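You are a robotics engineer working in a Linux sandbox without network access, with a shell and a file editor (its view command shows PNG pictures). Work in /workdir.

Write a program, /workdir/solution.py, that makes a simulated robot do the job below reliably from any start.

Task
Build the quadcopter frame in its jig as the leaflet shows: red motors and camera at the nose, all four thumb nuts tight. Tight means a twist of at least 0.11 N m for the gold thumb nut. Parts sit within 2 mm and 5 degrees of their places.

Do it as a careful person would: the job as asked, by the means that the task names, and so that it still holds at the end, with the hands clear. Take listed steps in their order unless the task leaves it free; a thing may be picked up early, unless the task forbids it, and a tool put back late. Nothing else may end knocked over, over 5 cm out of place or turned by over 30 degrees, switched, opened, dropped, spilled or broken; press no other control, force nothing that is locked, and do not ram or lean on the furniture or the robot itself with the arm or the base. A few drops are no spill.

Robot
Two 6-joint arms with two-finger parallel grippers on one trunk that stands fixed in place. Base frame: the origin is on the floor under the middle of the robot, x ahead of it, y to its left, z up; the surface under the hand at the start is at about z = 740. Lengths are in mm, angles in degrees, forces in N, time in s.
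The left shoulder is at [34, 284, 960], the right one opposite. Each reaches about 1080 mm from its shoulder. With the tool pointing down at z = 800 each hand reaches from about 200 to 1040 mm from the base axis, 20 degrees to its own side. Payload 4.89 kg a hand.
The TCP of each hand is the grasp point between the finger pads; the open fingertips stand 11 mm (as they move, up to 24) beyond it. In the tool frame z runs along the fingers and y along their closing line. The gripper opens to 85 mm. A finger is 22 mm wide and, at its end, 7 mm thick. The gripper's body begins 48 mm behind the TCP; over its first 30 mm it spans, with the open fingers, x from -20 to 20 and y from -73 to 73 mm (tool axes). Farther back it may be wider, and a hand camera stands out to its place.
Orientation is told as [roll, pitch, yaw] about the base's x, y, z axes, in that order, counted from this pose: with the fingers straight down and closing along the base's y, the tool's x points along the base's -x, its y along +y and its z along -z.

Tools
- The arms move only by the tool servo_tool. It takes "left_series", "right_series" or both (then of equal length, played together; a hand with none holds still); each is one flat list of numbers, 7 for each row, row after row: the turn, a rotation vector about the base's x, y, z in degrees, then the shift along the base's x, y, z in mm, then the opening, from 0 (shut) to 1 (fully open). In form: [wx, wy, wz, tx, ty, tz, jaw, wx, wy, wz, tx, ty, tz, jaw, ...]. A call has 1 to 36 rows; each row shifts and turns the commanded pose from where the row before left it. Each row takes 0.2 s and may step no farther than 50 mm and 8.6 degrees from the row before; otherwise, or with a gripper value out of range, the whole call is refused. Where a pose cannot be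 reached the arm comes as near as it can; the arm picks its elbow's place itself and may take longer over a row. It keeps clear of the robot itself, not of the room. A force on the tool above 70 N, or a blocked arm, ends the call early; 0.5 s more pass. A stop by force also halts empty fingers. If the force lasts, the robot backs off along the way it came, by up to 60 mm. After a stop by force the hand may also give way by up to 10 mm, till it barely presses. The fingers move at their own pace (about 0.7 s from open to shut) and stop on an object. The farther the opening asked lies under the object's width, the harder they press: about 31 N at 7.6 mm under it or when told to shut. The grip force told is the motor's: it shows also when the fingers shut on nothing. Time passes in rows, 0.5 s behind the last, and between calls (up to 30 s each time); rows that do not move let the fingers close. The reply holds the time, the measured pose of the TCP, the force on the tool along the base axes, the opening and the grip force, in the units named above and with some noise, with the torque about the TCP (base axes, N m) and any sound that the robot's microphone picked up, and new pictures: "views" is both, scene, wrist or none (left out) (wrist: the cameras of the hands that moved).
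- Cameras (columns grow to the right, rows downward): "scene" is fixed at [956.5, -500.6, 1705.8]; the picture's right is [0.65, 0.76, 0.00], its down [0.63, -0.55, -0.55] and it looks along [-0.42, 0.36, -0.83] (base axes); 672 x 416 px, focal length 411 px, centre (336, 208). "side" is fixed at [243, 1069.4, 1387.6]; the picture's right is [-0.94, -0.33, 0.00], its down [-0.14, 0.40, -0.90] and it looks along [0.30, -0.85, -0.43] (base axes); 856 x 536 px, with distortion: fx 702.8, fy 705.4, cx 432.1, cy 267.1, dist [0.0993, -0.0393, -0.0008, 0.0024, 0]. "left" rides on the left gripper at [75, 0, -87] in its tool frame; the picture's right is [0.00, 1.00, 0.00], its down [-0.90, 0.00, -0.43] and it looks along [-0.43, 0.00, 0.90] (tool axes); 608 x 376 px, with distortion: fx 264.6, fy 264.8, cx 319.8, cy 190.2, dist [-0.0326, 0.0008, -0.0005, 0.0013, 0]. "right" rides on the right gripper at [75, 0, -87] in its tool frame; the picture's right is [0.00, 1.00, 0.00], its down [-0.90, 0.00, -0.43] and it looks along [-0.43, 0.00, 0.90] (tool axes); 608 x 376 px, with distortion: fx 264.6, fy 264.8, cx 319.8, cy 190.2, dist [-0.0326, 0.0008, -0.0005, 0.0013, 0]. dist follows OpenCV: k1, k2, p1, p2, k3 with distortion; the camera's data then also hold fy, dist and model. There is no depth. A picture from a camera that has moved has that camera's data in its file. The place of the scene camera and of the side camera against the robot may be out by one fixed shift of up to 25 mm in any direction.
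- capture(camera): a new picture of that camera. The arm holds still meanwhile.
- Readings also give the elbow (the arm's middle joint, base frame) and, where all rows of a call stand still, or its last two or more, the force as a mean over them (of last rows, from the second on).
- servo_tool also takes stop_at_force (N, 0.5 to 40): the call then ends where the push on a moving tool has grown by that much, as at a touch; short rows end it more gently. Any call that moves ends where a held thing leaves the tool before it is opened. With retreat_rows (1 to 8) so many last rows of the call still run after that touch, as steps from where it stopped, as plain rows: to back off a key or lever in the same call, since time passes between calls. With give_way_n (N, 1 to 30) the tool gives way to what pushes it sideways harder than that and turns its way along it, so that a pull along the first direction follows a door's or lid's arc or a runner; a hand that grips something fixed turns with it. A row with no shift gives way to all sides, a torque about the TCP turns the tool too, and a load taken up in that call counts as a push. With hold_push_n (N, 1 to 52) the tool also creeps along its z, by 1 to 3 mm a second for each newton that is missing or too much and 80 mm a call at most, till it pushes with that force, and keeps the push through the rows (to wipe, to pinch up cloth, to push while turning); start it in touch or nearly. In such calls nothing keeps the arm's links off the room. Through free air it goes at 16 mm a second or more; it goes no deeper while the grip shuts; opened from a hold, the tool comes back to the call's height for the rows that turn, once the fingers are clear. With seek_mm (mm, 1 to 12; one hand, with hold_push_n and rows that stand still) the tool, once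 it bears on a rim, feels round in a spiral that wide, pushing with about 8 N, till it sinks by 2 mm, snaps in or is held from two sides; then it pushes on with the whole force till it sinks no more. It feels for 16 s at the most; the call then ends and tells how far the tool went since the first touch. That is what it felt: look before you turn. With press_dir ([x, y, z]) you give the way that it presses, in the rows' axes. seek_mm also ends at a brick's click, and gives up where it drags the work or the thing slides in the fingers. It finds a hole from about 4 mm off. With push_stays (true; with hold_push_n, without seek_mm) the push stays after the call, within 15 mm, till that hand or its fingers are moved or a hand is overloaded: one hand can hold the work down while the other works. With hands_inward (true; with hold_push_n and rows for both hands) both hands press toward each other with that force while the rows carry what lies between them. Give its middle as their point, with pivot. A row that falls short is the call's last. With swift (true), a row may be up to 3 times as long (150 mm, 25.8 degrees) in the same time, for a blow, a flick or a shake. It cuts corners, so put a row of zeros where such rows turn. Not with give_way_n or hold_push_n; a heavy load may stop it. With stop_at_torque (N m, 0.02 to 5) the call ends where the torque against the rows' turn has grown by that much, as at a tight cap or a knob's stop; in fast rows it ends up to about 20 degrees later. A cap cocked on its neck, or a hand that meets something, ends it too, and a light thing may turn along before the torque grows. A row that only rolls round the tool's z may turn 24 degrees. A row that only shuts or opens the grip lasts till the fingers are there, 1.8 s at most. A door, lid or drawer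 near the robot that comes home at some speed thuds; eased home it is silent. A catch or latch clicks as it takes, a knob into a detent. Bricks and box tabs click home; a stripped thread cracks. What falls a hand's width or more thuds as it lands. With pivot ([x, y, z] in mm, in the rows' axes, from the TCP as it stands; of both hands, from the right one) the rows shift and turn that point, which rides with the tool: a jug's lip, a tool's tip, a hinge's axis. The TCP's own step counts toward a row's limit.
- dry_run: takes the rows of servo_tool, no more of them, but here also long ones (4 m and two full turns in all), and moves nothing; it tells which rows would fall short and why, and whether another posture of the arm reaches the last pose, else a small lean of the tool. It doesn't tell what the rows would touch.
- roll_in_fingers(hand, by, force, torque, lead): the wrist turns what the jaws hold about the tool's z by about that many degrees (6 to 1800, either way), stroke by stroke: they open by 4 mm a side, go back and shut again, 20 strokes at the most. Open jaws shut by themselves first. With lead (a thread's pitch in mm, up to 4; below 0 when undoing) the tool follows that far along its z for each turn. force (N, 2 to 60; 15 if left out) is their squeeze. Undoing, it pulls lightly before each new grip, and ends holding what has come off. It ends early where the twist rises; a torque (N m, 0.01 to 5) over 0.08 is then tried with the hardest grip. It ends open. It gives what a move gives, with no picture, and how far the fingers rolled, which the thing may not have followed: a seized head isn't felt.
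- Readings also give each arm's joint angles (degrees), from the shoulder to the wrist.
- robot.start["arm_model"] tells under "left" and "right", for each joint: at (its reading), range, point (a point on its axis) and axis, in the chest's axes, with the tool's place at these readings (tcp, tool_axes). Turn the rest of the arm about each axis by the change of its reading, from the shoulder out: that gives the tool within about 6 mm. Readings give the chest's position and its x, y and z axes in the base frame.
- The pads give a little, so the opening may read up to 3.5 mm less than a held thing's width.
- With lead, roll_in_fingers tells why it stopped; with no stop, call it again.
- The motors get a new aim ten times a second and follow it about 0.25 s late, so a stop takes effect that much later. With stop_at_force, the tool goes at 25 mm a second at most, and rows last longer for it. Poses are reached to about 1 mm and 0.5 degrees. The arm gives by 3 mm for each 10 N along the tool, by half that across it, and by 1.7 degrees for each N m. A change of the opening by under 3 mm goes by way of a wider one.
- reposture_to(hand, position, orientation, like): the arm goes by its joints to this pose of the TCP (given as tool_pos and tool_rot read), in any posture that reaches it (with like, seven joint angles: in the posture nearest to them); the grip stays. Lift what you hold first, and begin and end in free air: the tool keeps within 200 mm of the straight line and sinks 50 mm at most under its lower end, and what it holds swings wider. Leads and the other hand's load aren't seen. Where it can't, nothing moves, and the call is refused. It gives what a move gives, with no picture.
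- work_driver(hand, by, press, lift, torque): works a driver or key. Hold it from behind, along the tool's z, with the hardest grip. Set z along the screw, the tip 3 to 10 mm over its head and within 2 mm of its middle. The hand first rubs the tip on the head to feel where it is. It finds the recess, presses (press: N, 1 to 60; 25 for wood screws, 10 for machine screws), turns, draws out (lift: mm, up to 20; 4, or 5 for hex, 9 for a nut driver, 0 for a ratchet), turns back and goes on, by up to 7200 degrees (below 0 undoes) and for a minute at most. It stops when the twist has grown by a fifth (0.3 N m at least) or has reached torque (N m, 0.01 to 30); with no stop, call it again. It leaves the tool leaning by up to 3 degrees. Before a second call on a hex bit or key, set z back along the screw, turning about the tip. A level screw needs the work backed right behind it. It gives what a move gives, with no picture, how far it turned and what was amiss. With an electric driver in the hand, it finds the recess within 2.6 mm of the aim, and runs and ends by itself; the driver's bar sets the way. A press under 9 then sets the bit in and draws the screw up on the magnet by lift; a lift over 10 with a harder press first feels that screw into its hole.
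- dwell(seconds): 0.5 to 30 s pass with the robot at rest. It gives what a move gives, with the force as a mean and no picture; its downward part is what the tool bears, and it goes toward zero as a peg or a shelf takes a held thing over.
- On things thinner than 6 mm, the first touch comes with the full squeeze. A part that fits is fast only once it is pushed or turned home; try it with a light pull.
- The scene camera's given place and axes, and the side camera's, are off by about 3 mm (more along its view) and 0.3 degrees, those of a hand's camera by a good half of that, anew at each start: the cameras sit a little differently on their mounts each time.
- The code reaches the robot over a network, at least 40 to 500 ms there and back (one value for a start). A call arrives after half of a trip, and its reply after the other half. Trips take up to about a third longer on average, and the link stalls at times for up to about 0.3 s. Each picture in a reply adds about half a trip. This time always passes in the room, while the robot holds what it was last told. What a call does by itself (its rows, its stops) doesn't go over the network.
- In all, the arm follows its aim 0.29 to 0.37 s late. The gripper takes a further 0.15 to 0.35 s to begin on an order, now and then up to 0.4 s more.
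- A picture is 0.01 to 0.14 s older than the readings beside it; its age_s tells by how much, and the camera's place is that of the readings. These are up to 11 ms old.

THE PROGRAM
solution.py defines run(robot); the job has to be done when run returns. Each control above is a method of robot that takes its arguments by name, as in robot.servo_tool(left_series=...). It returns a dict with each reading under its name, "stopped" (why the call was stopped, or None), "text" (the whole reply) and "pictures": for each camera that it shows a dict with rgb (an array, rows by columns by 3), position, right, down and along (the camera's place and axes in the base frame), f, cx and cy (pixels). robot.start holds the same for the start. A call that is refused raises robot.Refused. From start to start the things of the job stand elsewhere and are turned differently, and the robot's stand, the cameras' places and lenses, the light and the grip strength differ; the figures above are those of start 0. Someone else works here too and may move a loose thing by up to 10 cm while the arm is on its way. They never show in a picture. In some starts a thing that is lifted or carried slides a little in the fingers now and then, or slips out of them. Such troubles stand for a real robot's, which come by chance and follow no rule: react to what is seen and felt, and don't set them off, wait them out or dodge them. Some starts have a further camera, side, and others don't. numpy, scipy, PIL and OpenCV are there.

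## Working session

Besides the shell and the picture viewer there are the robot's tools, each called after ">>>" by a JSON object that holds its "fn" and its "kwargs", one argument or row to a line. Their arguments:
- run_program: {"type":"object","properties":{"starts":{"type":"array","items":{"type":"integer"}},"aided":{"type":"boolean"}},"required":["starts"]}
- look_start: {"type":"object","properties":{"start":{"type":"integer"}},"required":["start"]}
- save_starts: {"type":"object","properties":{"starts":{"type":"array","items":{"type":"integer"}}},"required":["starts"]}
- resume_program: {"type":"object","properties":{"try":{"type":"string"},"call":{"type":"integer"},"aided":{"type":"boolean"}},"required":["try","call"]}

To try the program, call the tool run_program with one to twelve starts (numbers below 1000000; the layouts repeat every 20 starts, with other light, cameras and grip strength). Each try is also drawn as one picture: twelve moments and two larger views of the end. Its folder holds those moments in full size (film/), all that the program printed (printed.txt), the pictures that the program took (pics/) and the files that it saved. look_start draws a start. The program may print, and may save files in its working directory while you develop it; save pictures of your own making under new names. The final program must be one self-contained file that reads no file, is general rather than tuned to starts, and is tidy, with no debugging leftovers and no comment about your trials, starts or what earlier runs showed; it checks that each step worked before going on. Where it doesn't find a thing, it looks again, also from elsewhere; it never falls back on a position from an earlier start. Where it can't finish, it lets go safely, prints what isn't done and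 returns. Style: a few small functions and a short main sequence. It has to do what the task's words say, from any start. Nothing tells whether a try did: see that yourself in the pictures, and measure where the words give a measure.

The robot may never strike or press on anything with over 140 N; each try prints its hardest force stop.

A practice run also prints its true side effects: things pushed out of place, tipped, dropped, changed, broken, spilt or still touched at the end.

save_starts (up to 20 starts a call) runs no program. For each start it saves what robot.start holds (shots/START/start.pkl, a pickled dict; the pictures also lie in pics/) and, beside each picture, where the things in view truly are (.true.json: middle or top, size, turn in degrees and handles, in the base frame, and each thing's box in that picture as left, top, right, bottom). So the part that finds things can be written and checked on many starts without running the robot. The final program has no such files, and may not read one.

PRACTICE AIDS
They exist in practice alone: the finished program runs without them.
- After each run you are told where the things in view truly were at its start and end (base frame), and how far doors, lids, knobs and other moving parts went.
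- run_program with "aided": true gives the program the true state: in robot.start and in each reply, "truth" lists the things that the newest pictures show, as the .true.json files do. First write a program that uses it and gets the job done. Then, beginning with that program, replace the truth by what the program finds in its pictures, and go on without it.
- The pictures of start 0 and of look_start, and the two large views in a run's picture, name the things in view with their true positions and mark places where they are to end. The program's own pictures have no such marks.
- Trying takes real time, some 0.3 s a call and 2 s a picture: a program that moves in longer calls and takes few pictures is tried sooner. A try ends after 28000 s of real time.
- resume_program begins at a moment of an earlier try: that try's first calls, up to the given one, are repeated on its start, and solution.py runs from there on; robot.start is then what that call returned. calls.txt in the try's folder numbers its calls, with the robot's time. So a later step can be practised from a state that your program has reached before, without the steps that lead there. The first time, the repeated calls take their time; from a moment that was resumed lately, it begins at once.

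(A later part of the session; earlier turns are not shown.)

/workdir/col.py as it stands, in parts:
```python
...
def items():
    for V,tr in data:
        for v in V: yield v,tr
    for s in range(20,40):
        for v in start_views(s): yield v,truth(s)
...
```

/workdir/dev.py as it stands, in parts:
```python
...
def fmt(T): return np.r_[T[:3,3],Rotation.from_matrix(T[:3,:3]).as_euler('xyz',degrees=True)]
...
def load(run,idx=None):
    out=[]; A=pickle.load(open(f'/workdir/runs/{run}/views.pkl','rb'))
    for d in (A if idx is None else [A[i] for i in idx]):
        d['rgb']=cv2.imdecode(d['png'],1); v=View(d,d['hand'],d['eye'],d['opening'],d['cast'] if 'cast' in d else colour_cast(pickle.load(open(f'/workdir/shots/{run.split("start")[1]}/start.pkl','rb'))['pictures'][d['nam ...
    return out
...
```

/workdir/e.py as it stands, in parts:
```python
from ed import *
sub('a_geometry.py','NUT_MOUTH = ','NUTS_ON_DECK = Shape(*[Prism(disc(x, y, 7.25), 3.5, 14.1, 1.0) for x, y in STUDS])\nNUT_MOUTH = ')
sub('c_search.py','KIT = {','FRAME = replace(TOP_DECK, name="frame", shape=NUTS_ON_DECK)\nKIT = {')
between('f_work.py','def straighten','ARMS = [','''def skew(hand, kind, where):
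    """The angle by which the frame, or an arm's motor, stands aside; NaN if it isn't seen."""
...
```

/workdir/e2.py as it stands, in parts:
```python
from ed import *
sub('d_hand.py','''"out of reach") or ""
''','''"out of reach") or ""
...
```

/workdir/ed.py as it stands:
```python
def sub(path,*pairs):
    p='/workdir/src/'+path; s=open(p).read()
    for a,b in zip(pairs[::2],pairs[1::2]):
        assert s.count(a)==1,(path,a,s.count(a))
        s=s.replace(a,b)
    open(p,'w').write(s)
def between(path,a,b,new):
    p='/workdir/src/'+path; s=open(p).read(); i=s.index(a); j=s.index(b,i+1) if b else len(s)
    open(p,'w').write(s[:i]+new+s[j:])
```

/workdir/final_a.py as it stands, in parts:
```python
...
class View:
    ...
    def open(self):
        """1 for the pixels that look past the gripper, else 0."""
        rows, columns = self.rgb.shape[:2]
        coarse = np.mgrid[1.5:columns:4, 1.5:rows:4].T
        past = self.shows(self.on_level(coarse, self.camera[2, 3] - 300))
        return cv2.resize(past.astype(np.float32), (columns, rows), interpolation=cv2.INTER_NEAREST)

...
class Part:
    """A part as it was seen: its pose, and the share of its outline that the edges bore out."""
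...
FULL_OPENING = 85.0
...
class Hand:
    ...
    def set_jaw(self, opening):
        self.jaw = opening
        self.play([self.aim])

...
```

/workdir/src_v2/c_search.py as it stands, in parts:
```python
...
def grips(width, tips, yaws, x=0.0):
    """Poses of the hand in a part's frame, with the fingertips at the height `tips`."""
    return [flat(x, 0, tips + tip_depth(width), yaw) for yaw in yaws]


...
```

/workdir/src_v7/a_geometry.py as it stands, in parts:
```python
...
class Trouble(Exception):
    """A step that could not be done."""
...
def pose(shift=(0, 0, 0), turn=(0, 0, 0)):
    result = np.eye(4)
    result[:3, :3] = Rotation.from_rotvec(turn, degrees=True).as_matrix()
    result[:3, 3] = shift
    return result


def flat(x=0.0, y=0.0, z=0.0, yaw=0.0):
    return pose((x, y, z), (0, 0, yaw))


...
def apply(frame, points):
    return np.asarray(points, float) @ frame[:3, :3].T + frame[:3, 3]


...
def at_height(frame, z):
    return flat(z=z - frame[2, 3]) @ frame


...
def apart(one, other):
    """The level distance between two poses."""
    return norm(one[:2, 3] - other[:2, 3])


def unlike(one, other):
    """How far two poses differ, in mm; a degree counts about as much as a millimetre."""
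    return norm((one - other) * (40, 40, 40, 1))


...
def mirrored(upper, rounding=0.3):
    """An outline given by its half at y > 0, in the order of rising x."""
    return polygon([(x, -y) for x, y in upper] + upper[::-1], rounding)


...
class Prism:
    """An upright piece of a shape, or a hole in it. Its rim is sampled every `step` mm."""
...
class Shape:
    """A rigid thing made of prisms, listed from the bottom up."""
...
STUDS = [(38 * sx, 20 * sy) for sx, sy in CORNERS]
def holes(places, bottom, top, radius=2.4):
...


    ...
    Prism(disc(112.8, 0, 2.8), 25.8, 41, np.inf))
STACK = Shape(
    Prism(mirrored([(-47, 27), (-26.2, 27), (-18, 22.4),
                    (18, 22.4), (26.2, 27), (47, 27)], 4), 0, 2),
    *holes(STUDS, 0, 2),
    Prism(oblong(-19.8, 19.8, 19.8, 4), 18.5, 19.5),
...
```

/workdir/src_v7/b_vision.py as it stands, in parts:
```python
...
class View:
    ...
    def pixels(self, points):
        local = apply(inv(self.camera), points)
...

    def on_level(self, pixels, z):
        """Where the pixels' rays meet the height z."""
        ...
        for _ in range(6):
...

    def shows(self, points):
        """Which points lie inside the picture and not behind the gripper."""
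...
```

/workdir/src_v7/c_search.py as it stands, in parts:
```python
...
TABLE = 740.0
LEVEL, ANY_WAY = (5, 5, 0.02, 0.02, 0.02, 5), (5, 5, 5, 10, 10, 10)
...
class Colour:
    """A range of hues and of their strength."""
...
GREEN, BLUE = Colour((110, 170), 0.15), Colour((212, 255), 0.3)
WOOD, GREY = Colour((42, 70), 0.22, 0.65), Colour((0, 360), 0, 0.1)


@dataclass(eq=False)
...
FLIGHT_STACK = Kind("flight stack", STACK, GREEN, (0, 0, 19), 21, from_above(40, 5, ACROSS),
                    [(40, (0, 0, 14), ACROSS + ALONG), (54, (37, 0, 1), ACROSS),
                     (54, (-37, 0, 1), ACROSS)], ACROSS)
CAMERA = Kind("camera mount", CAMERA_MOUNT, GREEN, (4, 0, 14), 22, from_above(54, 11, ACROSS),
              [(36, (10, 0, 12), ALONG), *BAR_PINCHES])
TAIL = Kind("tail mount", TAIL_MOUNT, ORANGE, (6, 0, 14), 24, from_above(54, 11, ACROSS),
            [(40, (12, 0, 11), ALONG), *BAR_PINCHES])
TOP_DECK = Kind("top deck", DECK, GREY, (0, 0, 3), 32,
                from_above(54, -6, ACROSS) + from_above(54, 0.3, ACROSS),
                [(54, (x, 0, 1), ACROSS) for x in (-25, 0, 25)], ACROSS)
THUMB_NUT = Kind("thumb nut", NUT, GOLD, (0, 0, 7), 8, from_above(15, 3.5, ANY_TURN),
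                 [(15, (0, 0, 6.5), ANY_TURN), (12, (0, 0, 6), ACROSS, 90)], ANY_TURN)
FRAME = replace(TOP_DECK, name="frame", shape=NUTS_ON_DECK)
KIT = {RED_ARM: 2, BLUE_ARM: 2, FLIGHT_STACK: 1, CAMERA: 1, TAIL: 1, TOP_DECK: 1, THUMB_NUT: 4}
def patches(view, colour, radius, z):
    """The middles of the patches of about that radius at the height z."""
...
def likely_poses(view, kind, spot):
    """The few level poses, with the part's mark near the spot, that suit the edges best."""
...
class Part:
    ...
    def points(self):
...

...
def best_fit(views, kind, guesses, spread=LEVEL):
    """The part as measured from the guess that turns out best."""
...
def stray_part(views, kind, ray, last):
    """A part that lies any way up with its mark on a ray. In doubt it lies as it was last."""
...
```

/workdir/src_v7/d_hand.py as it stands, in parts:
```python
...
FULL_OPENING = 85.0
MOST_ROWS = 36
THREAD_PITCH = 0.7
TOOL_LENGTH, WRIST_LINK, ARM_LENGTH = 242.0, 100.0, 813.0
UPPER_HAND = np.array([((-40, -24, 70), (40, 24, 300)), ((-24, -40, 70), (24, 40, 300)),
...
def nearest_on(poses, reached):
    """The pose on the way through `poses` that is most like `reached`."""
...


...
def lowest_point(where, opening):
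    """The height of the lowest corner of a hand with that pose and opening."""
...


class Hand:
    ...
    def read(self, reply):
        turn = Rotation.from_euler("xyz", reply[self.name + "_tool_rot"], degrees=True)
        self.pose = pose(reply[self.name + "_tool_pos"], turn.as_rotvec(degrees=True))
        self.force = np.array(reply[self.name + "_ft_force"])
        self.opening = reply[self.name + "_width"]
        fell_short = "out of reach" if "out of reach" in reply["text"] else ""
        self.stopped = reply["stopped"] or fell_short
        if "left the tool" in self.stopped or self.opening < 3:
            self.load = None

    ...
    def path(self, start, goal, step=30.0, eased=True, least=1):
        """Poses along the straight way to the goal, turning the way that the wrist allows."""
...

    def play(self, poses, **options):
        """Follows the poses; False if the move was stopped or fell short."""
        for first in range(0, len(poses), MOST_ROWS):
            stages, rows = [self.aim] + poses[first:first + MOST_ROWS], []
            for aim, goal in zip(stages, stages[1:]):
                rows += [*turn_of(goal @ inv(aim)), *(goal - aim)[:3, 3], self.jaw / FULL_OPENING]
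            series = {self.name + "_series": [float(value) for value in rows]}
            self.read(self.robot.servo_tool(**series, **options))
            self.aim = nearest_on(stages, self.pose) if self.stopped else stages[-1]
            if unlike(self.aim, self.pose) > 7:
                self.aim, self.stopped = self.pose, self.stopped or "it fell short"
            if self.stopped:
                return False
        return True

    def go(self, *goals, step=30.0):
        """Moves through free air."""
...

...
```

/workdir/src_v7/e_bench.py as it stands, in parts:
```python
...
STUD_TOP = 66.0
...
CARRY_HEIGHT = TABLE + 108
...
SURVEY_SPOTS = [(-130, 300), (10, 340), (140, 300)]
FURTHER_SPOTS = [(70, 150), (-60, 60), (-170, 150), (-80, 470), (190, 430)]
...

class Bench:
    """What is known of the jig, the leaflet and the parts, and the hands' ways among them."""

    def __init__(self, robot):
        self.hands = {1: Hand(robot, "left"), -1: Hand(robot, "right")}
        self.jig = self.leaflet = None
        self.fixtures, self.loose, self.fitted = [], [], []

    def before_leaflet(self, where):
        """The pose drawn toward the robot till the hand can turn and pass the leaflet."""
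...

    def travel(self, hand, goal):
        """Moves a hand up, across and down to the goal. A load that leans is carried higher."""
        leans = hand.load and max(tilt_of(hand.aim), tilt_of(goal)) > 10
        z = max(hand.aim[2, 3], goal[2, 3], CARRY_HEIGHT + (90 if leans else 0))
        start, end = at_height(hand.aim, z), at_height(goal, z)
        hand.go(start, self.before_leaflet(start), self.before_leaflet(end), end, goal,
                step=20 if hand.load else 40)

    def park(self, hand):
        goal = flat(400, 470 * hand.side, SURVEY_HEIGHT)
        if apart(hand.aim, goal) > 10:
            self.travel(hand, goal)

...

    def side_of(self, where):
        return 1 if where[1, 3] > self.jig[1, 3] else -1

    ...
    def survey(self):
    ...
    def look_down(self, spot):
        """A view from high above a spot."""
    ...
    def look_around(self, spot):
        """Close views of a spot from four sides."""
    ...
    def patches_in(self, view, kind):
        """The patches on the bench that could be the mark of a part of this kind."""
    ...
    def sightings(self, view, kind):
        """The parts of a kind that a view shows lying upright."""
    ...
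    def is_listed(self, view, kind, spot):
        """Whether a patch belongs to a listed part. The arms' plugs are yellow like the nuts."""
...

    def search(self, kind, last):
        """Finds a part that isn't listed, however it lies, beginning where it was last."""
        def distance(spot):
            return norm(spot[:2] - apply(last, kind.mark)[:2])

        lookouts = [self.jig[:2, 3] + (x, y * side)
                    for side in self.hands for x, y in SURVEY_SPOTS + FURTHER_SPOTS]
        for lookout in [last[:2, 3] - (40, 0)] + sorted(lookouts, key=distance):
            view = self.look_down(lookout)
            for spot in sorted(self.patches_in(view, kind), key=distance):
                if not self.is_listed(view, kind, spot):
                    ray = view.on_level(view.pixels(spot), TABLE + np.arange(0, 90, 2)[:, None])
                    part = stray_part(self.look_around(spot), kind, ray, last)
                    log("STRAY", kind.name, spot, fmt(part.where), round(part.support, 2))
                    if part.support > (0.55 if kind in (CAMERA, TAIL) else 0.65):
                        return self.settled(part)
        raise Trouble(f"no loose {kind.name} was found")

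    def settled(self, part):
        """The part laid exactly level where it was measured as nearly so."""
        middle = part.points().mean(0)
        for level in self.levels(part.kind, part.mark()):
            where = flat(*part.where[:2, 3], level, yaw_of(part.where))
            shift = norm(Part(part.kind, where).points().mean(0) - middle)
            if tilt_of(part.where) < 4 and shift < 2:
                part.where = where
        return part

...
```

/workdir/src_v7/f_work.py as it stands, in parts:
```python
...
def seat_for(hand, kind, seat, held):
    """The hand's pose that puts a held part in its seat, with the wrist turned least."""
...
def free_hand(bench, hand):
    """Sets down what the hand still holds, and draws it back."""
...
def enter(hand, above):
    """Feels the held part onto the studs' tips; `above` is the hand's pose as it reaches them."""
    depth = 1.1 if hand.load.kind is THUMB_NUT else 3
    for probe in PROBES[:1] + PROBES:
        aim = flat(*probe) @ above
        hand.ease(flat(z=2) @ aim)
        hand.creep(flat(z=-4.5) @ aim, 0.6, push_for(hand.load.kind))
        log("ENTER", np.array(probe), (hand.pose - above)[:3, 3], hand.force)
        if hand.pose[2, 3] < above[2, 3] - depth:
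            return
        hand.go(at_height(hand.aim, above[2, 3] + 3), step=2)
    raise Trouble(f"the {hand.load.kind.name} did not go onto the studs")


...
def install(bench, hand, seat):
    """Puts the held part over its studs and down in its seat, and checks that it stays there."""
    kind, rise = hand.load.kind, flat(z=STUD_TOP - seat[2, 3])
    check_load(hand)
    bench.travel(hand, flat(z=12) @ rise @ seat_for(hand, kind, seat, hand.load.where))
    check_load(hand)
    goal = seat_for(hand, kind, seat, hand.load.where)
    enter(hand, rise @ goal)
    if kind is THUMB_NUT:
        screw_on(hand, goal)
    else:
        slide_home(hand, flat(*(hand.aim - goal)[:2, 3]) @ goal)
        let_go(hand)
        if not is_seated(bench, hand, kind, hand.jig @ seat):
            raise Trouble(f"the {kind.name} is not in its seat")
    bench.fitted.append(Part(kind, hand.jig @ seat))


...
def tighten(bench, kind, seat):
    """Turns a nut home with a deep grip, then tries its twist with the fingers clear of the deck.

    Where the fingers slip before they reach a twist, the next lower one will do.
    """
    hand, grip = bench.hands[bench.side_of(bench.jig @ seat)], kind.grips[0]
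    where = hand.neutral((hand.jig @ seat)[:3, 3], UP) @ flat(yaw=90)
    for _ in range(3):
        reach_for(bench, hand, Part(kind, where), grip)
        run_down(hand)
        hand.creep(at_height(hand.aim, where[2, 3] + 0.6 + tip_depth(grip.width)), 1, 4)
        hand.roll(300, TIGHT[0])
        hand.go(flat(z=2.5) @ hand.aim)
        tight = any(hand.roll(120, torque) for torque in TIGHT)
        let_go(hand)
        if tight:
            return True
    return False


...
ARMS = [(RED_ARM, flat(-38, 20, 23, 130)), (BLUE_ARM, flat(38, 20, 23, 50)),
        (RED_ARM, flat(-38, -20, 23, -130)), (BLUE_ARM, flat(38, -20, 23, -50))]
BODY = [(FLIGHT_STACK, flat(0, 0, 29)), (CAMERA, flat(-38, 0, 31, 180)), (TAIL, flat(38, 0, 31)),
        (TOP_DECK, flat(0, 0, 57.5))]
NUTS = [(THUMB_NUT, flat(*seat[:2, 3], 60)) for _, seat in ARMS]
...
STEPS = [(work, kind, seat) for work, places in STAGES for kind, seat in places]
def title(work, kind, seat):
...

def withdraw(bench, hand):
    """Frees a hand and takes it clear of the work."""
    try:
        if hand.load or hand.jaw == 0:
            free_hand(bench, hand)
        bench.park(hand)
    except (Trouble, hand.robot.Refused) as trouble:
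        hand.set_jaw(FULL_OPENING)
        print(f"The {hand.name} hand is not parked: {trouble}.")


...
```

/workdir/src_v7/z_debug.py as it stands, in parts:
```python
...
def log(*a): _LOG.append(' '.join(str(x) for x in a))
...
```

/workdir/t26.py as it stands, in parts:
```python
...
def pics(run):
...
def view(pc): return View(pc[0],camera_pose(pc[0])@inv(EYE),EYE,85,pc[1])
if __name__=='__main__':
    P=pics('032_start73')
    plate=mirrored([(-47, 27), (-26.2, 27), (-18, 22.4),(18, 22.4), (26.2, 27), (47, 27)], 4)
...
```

```bash
cd /workdir && cat > e1.py <<'EOF'
from ed import *
sub('d_hand.py',
'''            self.aim = nearest_on(stages, self.pose) if self.stopped else stages[-1]
            if unlike(self.aim, self.pose) > 7:
                self.aim, self.stopped = self.pose, self.stopped or "it fell short"
''',
'''            self.aim = nearest_on(stages, self.pose) if self.stopped else stages[-1]
            if unlike(self.aim, self.pose) > 7 and not self.stopped:
                self.read(self.robot.dwell(seconds=1))
            if unlike(self.aim, self.pose) > 7:
                self.aim, self.stopped = self.pose, self.stopped or FELL_SHORT
''',
'''MOST_ROWS = 36
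''','''MOST_ROWS = 36
FELL_SHORT = "it fell short"
''',
'''        fell_short = "out of reach" if "out of reach" in reply["text"] else ""
        self.stopped = reply["stopped"] or fell_short
''',
'''        self.stopped = reply["stopped"] or (FELL_SHORT if "out of reach" in reply["text"] else "")
''',
'''    def play(self, poses, **options):''',
'''    def overhang(self, goal):
        """How far the hand and its load reach below the TCP on the way to the goal."""
        stages = [at_height(stage, 0) for stage in self.path(self.aim, goal)]
        return -min(min(apply(stage, self.load.points())[:, 2].min(),
                        lowest_point(stage, self.opening)) for stage in stages)

    def play(self, poses, **options):''')
between('e_bench.py','    def travel(self, hand, goal):','    def park(',
'''    def travel(self, hand, goal, tries=3):
        """Moves a hand up, across above the studs and down; again if it falls short of the goal."""
        z = max(hand.aim[2, 3], goal[2, 3], CARRY_HEIGHT)
        if hand.load:
            z = max(z, self.jig[2, 3] + STUD_TOP + headroom(hand.load.kind) + hand.overhang(goal))
        start, end = at_height(hand.aim, z), at_height(goal, z)
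        try:
            hand.go(start, self.before_leaflet(start), self.before_leaflet(end), end, goal,
                    step=20 if hand.load else 40)
        except Trouble:
            if hand.stopped != FELL_SHORT or tries == 1:
                raise
            self.travel(hand, goal, tries - 1)

''')
sub('e_bench.py',
'''class Bench:''',
'''def headroom(kind):
    """How high a part is carried over the studs. A long one may swing down in the fingers."""
    return 12 if kind is THUMB_NUT else 30


class Bench:''',
'''    def side_of(self, where):''',
'''    def nearer_hand(self, where):
        return min(self.hands.values(), key=lambda hand: apart(pose(hand.base), where))

    def side_of(self, where):''')
between('e_bench.py','    def search(self, kind, last):','    def settled(',
'''    def strays(self, view, kind, last):
        """What the view shows of unlisted parts, each measured from all round, nearest first."""
        for spot in nearest_first(self.patches_in(view, kind), apply(last, kind.mark)):
            if not self.is_listed(view, kind, spot):
                ray = view.on_level(view.pixels(spot), TABLE + np.arange(0, 90, 2)[:, None])
                yield stray_part(self.look_around(spot), kind, ray, last)
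        for plate in self.sightings(view, UPTURNED_STACK) if kind is FLIGHT_STACK else ():
            if plate.support > 0.78 and not self.is_listed(view, TOP_DECK, plate.mark()):
                guess = plate.where @ pose(UPTURNED_STACK.mark, (180, 0, 0))
                yield best_fit(self.look_around(plate.mark()), kind, [guess], ANY_WAY)

    def search(self, kind, last):
        """Finds a part that isn't listed, however it lies, beginning where it was last."""
        lookouts = [self.jig[:2, 3] + (x, y * side)
                    for side in self.hands for x, y in SURVEY_SPOTS + FURTHER_SPOTS]
        for lookout in [last[:2, 3] - (40, 0)] + nearest_first(lookouts, apply(last, kind.mark)):
            for part in self.strays(self.look_down(lookout), kind, last):
                log("STRAY", kind.name, fmt(part.where), round(part.support, 2))
                if part.support > (0.55 if kind in (CAMERA, TAIL) else 0.65):
                    return self.settled(part)
        raise Trouble(f"no loose {kind.name} was found")

''')
sub('e_bench.py',
'''def headroom(kind):''',
'''def nearest_first(spots, point):
    return sorted(spots, key=lambda spot: norm(spot[:2] - point[:2]))


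def headroom(kind):''')
sub('a_geometry.py',
'''STACK = Shape(
    Prism(mirrored([(-47, 27), (-26.2, 27), (-18, 22.4),
                    (18, 22.4), (26.2, 27), (47, 27)], 4), 0, 2),
''',
'''STACK_PLATE = mirrored([(-47, 27), (-26.2, 27), (-18, 22.4), (18, 22.4), (26.2, 27), (47, 27)], 4)
STACK_UNDERSIDE = Shape(Prism(STACK_PLATE, 20.7, 22.7), *holes(STUDS, 20.7, 22.7))
STACK = Shape(
    Prism(STACK_PLATE, 0, 2),
''')
sub('c_search.py',
'''WOOD, GREY = Colour((42, 70), 0.22, 0.65), Colour((0, 360), 0, 0.1)
''','''WOOD, GREY = Colour((42, 70), 0.22, 0.65), Colour((0, 360), 0, 0.1)
CARBON = Colour((-100, 140), 0, 0.22)
''',
'''FRAME = replace(TOP_DECK''',
'''UPTURNED_STACK = replace(FLIGHT_STACK, shape=STACK_UNDERSIDE, colour=CARBON,
                         mark=(0, 0, 22.7), mark_radius=32)
FRAME = replace(TOP_DECK''')
sub('f_work.py',
'''    bench.travel(hand, flat(z=12) @ rise @ seat_for(hand, kind, seat, hand.load.where))
''','''    bench.travel(hand, flat(z=headroom(kind)) @ rise @ seat_for(hand, kind, seat, hand.load.where))
''',
'''bench.hands[bench.side_of(bench.jig @ seat)], kind.grips[0]''','''bench.nearer_hand(bench.jig @ seat), kind.grips[0]''')
EOF
python e1.py && ./mk.sh && cat dev.py | head -30 && cat > t27.py <<'EOF'
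from t26 import *
import sys
for run,rng in (('032_start73',range(61,78)),):
    P=pics(run); U=UPTURNED_STACK
    for i in rng:
        v=view(P[i]); c=np.array([613,288,762.])
        o=[]
        for s in patches(v,U.colour,32,762):
            p=best_fit([v],U,likely_poses(v,U,s))
            o.append((tuple(s[:2].round()),round(p.support,2)))
        px=v.pixels(c).astype(int)
        print(i,v.shows(c[None]), v.rgb[px[1],px[0]] if v.shows(c[None])[0] else '', [x for x in o if x[1]>0.4], len(o))
EOF
python t27.py
```

```text
import glob,pickle,os
os.environ['OMP_NUM_THREADS']='1'; os.environ['OPENBLAS_NUM_THREADS']='1'
for f in sorted(glob.glob('/workdir/src/[a-y]_*.py')): exec(compile(open(f).read(),f,'exec'))
np.set_printoptions(precision=2,suppress=True,linewidth=170)
def fmt(T): return np.r_[T[:3,3],Rotation.from_matrix(T[:3,:3]).as_euler('xyz',degrees=True)]
def draw(v,shape,T,size=470,pad=14,label=''):
    pts,px,n=v.outline(shape,T); off=v.edges_near(px,n,2)
    if not len(px): return np.zeros((size,size,3),np.uint8)
    lo,hi=px.min(0)-pad,px.max(0)+pad; s=size/max(hi-lo); c=(lo+hi)/2
    M=np.array([[-s,0,size/2+s*c[0]],[0,-s,size/2+s*c[1]]])
    im=cv2.warpAffine(np.ascontiguousarray(v.rgb[:,:,::-1]),M,(size,size),flags=cv2.INTER_CUBIC)
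    for p,o in zip(px@M[:,:2].T+M[:,2],off): cv2.circle(im,(int(p[0]*16),int(p[1]*16)),16,(0,255,0) if abs(o)<1 else (255,0,255),-1,cv2.LINE_AA,4)
    cv2.putText(im,label,(3,14),0,.5,(0,0,0),3); cv2.putText(im,label,(3,14),0,.5,(0,255,255),1)
    return im
def sheet(ims,cols,path='/workdir/my/o.png'):
    ims=list(ims); ims+=[np.zeros_like(ims[0])]*(-len(ims)%cols)
    cv2.imwrite(path,np.vstack([np.hstack(ims[i:i+cols]) for i in range(0,len(ims),cols)]))
import json
def myframe(t):
    c=t['centre']; n=t['name']; T=flat(c[0],c[1],t['foot_top_z'][0],t['yaw'])
    if 'arm' in n: return T@flat(-62.5),ARM
    if 'stack' in n: return T@flat(yaw=90),STACK
    if 'deck' in n: return T@flat(yaw=90),DECK
    if 'camera' in n: return T@flat(0,10.5,0,-90),CAMERA_MOUNT
    if 'tail' in n: return T@flat(0,-12,0,90),TAIL_MOUNT
    if 'nut' in n: return T,NUT
    if 'bottom' in n: return T@flat(0,0,-20,90),JIG
    return T,None
def load(run,idx=None):
    out=[]; A=pickle.load(open(f'/workdir/runs/{run}/views.pkl','rb'))
61 [ True] [111 105  99] [((np.float64(617.0), np.float64(291.0)), np.float64(1.0)), ((np.float64(705.0), np.float64(43.0)), np.float64(0.42)), ((np.float64(833.0), np.float64(-53.0)), np.float64(0.46))] 9
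62 [ True] [60 59 59] [((np.float64(624.0), np.float64(300.0)), np.float64(0.99)), ((np.float64(720.0), np.float64(36.0)), np.float64(0.52)), ((np.float64(832.0), np.float64(-60.0)), np.float64(0.41)), ((np.float64(968.0), np.float64(60.0)), np.float64(0.69)), ((np.float64(1008.0), np.float64(260.0)), np.float64(0.61))] 13
63 [ True] [128 120 113] [((np.float64(601.0), np.float64(282.0)), np.float64(0.97)), ((np.float64(737.0), np.float64(42.0)), np.float64(0.43))] 10
64 [False]  [((np.float64(752.0), np.float64(-244.0)), np.float64(0.65)), ((np.float64(976.0), np.float64(180.0)), np.float64(0.52)), ((np.float64(984.0), np.float64(-76.0)), np.float64(0.56)), ((np.float64(984.0), np.float64(52.0)), np.float64(0.47)), ((np.float64(992.0), np.float64(268.0)), np.float64(0.5))] 11
65 [False]  [((np.float64(757.0), np.float64(41.0)), np.float64(0.42)), ((np.float64(989.0), np.float64(-95.0)), np.float64(0.42)), ((np.float64(989.0), np.float64(49.0)), np.float64(0.47)), ((np.float64(997.0), np.float64(265.0)), np.float64(0.47)), ((np.float64(1117.0), np.float64(217.0)), np.float64(0.48))] 18
66 [ True] [57 56 56] [((np.float64(612.0), np.float64(285.0)), np.float64(0.99)), ((np.float64(716.0), np.float64(37.0)), np.float64(0.47)), ((np.float64(740.0), np.float64(-243.0)), np.float64(0.72)), ((np.float64(828.0), np.float64(125.0)), np.float64(0.49))] 9
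67 [ True] [70 68 66] [((np.float64(618.0), np.float64(291.0)), np.float64(1.0)), ((np.float64(714.0), np.float64(35.0)), np.float64(0.51))] 8
68 [ True] [138 129 121] [((np.float64(614.0), np.float64(292.0)), np.float64(0.99)), ((np.float64(734.0), np.float64(-252.0)), np.float64(0.79)), ((np.float64(758.0), np.float64(36.0)), np.float64(0.47)), ((np.float64(958.0), np.float64(76.0)), np.float64(0.66))] 8
69 [False]  [((np.float64(990.0), np.float64(19.0)), np.float64(0.5)), ((np.float64(998.0), np.float64(259.0)), np.float64(0.46)), ((np.float64(1006.0), np.float64(139.0)), np.float64(0.45)), ((np.float64(1174.0), np.float64(603.0)), np.float64(0.5))] 14
70 [ True] [59 59 59] [((np.float64(609.0), np.float64(285.0)), np.float64(0.96)), ((np.float64(737.0), np.float64(-251.0)), np.float64(0.67))] 4
71 [False]  [((np.float64(731.0), np.float64(-255.0)), np.float64(0.75)), ((np.float64(755.0), np.float64(41.0)), np.float64(0.42)), ((np.float64(979.0), np.float64(25.0)), np.float64(0.42)), ((np.float64(987.0), np.float64(-111.0)), np.float64(0.54)), ((np.float64(1019.0), np.float64(305.0)), np.float64(0.42))] 8
72 [ True] [34 39 43] [((np.float64(612.0), np.float64(292.0)), np.float64(0.88)), ((np.float64(708.0), np.float64(44.0)), np.float64(0.41)), ((np.float64(740.0), np.float64(-252.0)), np.float64(0.61)), ((np.float64(828.0), np.float64(-52.0)), np.float64(0.44))] 5
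73 [False]  [((np.float64(732.0), np.float64(-252.0)), np.float64(0.64)), ((np.float64(756.0), np.float64(44.0)), np.float64(0.42))] 5
74 [False]  [((np.float64(750.0), np.float64(-253.0)), np.float64(0.54)), ((np.float64(982.0), np.float64(187.0)), np.float64(0.5)), ((np.float64(998.0), np.float64(-109.0)), np.float64(0.42)), ((np.float64(1110.0), np.float64(-117.0)), np.float64(0.45))] 10
75 [False]  [((np.float64(723.0), np.float64(49.0)), np.float64(0.47)), ((np.float64(731.0), np.float64(-255.0)), np.float64(0.76)), ((np.float64(859.0), np.float64(-807.0)), np.float64(0.47))] 6
76 [False]  [((np.float64(1131.0), np.float64(-850.0)), np.float64(0.45))] 8
77 [False]  [((np.float64(739.0), np.float64(-258.0)), np.float64(0.59)), ((np.float64(771.0), np.float64(30.0)), np.float64(0.59)), ((np.float64(891.0), np.float64(-930.0)), np.float64(0.54))] 3
```

```bash
cd /workdir && cat > e2.py <<'EOF'
from ed import *
sub('e_bench.py','plate.support > 0.78','plate.support > 0.83')
sub('f_work.py',
'''    depth = 1.1 if hand.load.kind is THUMB_NUT else 3
''','''    depth = 1.1 if hand.load.kind is THUMB_NUT else 3
    hand.go(at_height(hand.aim, above[2, 3] + 12), step=6)
''')
between('f_work.py','def withdraw(bench, hand):',None,
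'''def withdraw(bench):
    """Frees the hands and takes them clear of the work, the lower one first."""
    for hand in sorted(bench.hands.values(), key=lambda one: one.aim[2, 3]):
        try:
            if hand.load or hand.jaw == 0:
                free_hand(bench, hand)
            bench.park(hand)
        except (Trouble, hand.robot.Refused) as trouble:
            hand.set_jaw(FULL_OPENING)
            hand.load = None
            print(f"The {hand.name} hand is not parked: {trouble}.")


def carry_out(bench, work, kind, seat):
    """Does a step. If it breaks off, it is begun once more with free hands."""
    try:
        return work(bench, kind, seat)
    except Trouble as trouble:
        print(f"Beginning the step anew: {trouble}.")
        withdraw(bench)
        return work(bench, kind, seat)


def run(robot):
    bench, done = Bench(robot), {title(*step): False for step in STEPS}
    try:
        bench.survey()
        log("LOOSE", len(bench.loose), [f"{part.kind.name[:4]} {part.support:.2f}" for part in bench.loose])
        for step in STEPS:
            done[title(*step)] = carry_out(bench, *step)
    except (Trouble, robot.Refused) as trouble:
        print(f"Stopped: {trouble}.")
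        log("STOPPED", trouble)
    withdraw(bench)
    if all(done.values()):
        print("The frame is built and its four thumb nuts are tight.")
    else:
        print("Not done:", "; ".join(step for step in done if not done[step]))
''')
EOF
python e2.py && ./mkfinal.sh && awk 'length>100' solution.py; diff final_a.py solution.py; cat mkfinal.sh; ls shots | head -3; cat > t28.py <<'EOF'
import pickle, numpy as np, solution as S
from solution import *
st=pickle.load(open('shots/9/start.pkl','rb'))
class R:
    start=st
    class Refused(Exception): pass
    def servo_tool(s,**k):
        n='left' if 'left_series' in k else 'right'; rows=np.array(k[n+'_series']).reshape(-1,7)
        for r in rows:
            T=s.P[n]; T2=pose(T[:3,3]+r[3:6],r[:3]); T2[:3,:3]=T2[:3,:3]@T[:3,:3]; s.P[n]=T2; s.zs.append(T2[2,3])
            assert norm(r[:3])<8.6 and norm(r[3:6])<50
        if s.short: s.short-=1; s.P[n]=flat(-9)@s.P[n]
        return s.dwell(0)
    def dwell(s,seconds):
        d=dict(text='',stopped=None)
        for n,T in s.P.items():
            d[n+'_tool_pos']=T[:3,3]; d[n+'_tool_rot']=Rotation.from_matrix(T[:3,:3]).as_euler('xyz',degrees=True); d[n+'_ft_force']=[0,0,0]; d[n+'_width']=40
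        return d
r=R(); b=Bench(r); r.P={h.name:h.pose for h in b.hands.values()}; r.zs=[]; r.short=0
b.jig=flat(728,-160,740); h=b.hands[1]; h.jig=b.jig
for kind,seat in ARMS[:1]+BODY+NUTS[:1]:
    g=kind.grips[0]; h.load=None; b.travel(h,flat(700,150,740)@g.where); h.load=Part(kind,inv(g.where)); h.opening=g.width; r.zs=[]
    goal=flat(z=headroom(kind)+STUD_TOP-seat[2,3])@seat_for(h,kind,seat,h.load.where); b.travel(h,goal)
    print(kind.name,round(max(r.zs),1),goal[2,3].round(1))
r.short=2; b.travel(h,flat(700,150,800)); print(h.pose[:3,3], b.nearer_hand(b.jig).name)
h.go(h.aim,step=6); h.load=None; withdraw(b); print(h.pose[:3,3])
EOF
python t28.py
```

```text
210a211,212
> STACK_PLATE = mirrored([(-47, 27), (-26.2, 27), (-18, 22.4), (18, 22.4), (26.2, 27), (47, 27)], 4)
> STACK_UNDERSIDE = Shape(Prism(STACK_PLATE, 20.7, 22.7), *holes(STUDS, 20.7, 22.7))
212,213c214
<     Prism(mirrored([(-47, 27), (-26.2, 27), (-18, 22.4),
<                     (18, 22.4), (26.2, 27), (47, 27)], 4), 0, 2),
---
>     Prism(STACK_PLATE, 0, 2),
430a432
> CARBON = Colour((-100, 140), 0, 0.22)
488a491,492
> UPTURNED_STACK = replace(FLIGHT_STACK, shape=STACK_UNDERSIDE, colour=CARBON,
>                          mark=(0, 0, 22.7), mark_radius=32)
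668a673
> FELL_SHORT = "it fell short"
719,720c724
<         fell_short = "out of reach" if "out of reach" in reply["text"] else ""
<         self.stopped = reply["stopped"] or fell_short
---
>         self.stopped = reply["stopped"] or (FELL_SHORT if "out of reach" in reply["text"] else "")
774a779,784
>     def overhang(self, goal):
>         """How far the hand and its load reach below the TCP on the way to the goal."""
>         stages = [at_height(stage, 0) for stage in self.path(self.aim, goal)]
>         return -min(min(apply(stage, self.load.points())[:, 2].min(),
>                         lowest_point(stage, self.opening)) for stage in stages)
> 
783a794,795
>             if unlike(self.aim, self.pose) > 7 and not self.stopped:
>                 self.read(self.robot.dwell(seconds=1))
785c797
<                 self.aim, self.stopped = self.pose, self.stopped or "it fell short"
---
>                 self.aim, self.stopped = self.pose, self.stopped or FELL_SHORT
848a861,869
> def nearest_first(spots, point):
>     return sorted(spots, key=lambda spot: norm(spot[:2] - point[:2]))
> 
> 
> def headroom(kind):
>     """How high a part is carried over the studs. A long one may swing down in the fingers."""
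>     return 12 if kind is THUMB_NUT else 30
> 
> 
864,867c885,889
<     def travel(self, hand, goal):
<         """Moves a hand up, across and down to the goal. A load that leans is carried higher."""
<         leans = hand.load and max(tilt_of(hand.aim), tilt_of(goal)) > 10
<         z = max(hand.aim[2, 3], goal[2, 3], CARRY_HEIGHT + (90 if leans else 0))
---
>     def travel(self, hand, goal, tries=3):
>         """Moves a hand up, across above the studs and down; again if it falls short of the goal."""
>         z = max(hand.aim[2, 3], goal[2, 3], CARRY_HEIGHT)
>         if hand.load:
>             z = max(z, self.jig[2, 3] + STUD_TOP + headroom(hand.load.kind) + hand.overhang(goal))
869,870c891,897
<         hand.go(start, self.before_leaflet(start), self.before_leaflet(end), end, goal,
<                 step=20 if hand.load else 40)
---
>         try:
>             hand.go(start, self.before_leaflet(start), self.before_leaflet(end), end, goal,
>                     step=20 if hand.load else 40)
>         except Trouble:
>             if hand.stopped != FELL_SHORT or tries == 1:
>                 raise
>             self.travel(hand, goal, tries - 1)
881a909,911
>     def nearer_hand(self, where):
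>         return min(self.hands.values(), key=lambda hand: apart(pose(hand.base), where))
> 
1055a1086,1096
>     def strays(self, view, kind, last):
>         """What the view shows of unlisted parts, each measured from all round, nearest first."""
>         for spot in nearest_first(self.patches_in(view, kind), apply(last, kind.mark)):
>             if not self.is_listed(view, kind, spot):
>                 ray = view.on_level(view.pixels(spot), TABLE + np.arange(0, 90, 2)[:, None])
>                 yield stray_part(self.look_around(spot), kind, ray, last)
>         for plate in self.sightings(view, UPTURNED_STACK) if kind is FLIGHT_STACK else ():
>             if plate.support > 0.83 and not self.is_listed(view, TOP_DECK, plate.mark()):
>                 guess = plate.where @ pose(UPTURNED_STACK.mark, (180, 0, 0))
>                 yield best_fit(self.look_around(plate.mark()), kind, [guess], ANY_WAY)
> 
1058,1060d1098
<         def distance(spot):
<             return norm(spot[:2] - apply(last, kind.mark)[:2])
< 
1063,1070c1101,1104
<         for lookout in [last[:2, 3] - (40, 0)] + sorted(lookouts, key=distance):
<             view = self.look_down(lookout)
<             for spot in sorted(self.patches_in(view, kind), key=distance):
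<                 if not self.is_listed(view, kind, spot):
<                     ray = view.on_level(view.pixels(spot), TABLE + np.arange(0, 90, 2)[:, None])
<                     part = stray_part(self.look_around(spot), kind, ray, last)
<                     if part.support > (0.55 if kind in (CAMERA, TAIL) else 0.65):
<                         return self.settled(part)
---
>         for lookout in [last[:2, 3] - (40, 0)] + nearest_first(lookouts, apply(last, kind.mark)):
>             for part in self.strays(self.look_down(lookout), kind, last):
>                 if part.support > (0.55 if kind in (CAMERA, TAIL) else 0.65):
>                     return self.settled(part)
1258a1293
>     hand.go(at_height(hand.aim, above[2, 3] + 12), step=6)
1332c1367
<     bench.travel(hand, flat(z=12) @ rise @ seat_for(hand, kind, seat, hand.load.where))
---
>     bench.travel(hand, flat(z=headroom(kind)) @ rise @ seat_for(hand, kind, seat, hand.load.where))
1368c1403
<     hand, grip = bench.hands[bench.side_of(bench.jig @ seat)], kind.grips[0]
---
>     hand, grip = bench.nearer_hand(bench.jig @ seat), kind.grips[0]
1433,1434c1468,1482
< def withdraw(bench, hand):
<     """Frees a hand and takes it clear of the work."""
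---
> def withdraw(bench):
>     """Frees the hands and takes them clear of the work, the lower one first."""
>     for hand in sorted(bench.hands.values(), key=lambda one: one.aim[2, 3]):
>         try:
>             if hand.load or hand.jaw == 0:
>                 free_hand(bench, hand)
>             bench.park(hand)
>         except (Trouble, hand.robot.Refused) as trouble:
>             hand.set_jaw(FULL_OPENING)
>             hand.load = None
>             print(f"The {hand.name} hand is not parked: {trouble}.")
> 
> 
> def carry_out(bench, work, kind, seat):
>     """Does a step. If it breaks off, it is begun once more with free hands."""
1436,1441c1484,1488
<         if hand.load or hand.jaw == 0:
<             free_hand(bench, hand)
<         bench.park(hand)
<     except (Trouble, hand.robot.Refused) as trouble:
<         hand.set_jaw(FULL_OPENING)
<         print(f"The {hand.name} hand is not parked: {trouble}.")
---
>         return work(bench, kind, seat)
>     except Trouble as trouble:
>         print(f"Beginning the step anew: {trouble}.")
>         withdraw(bench)
>         return work(bench, kind, seat)
1448,1449c1495,1496
<         for work, kind, seat in STEPS:
<             done[title(work, kind, seat)] = work(bench, kind, seat)
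---
>         for step in STEPS:
>             done[title(*step)] = carry_out(bench, *step)
1452,1453c1499
<     for hand in sorted(bench.hands.values(), key=lambda one: one.aim[2, 3]):
<         withdraw(bench, hand)
---
>     withdraw(bench)
#!/bin/bash
cd /workdir; cat src/[a-y]_*.py | grep -v '^ *log(' > solution.py; python3 -c "import solution"
0
1
10
red motor arm 861.4 861.4
flight stack 863.4 863.4
camera mount 866.9 866.9
tail mount 866.9 866.9
top deck 856.4 849.9
thumb nut 848.0 845.8
[700. 150. 800.] right
[ 400.  470. 1060.]
```

```bash
cd /workdir && cp solution.py final_b.py
```

```text
(no output)
```

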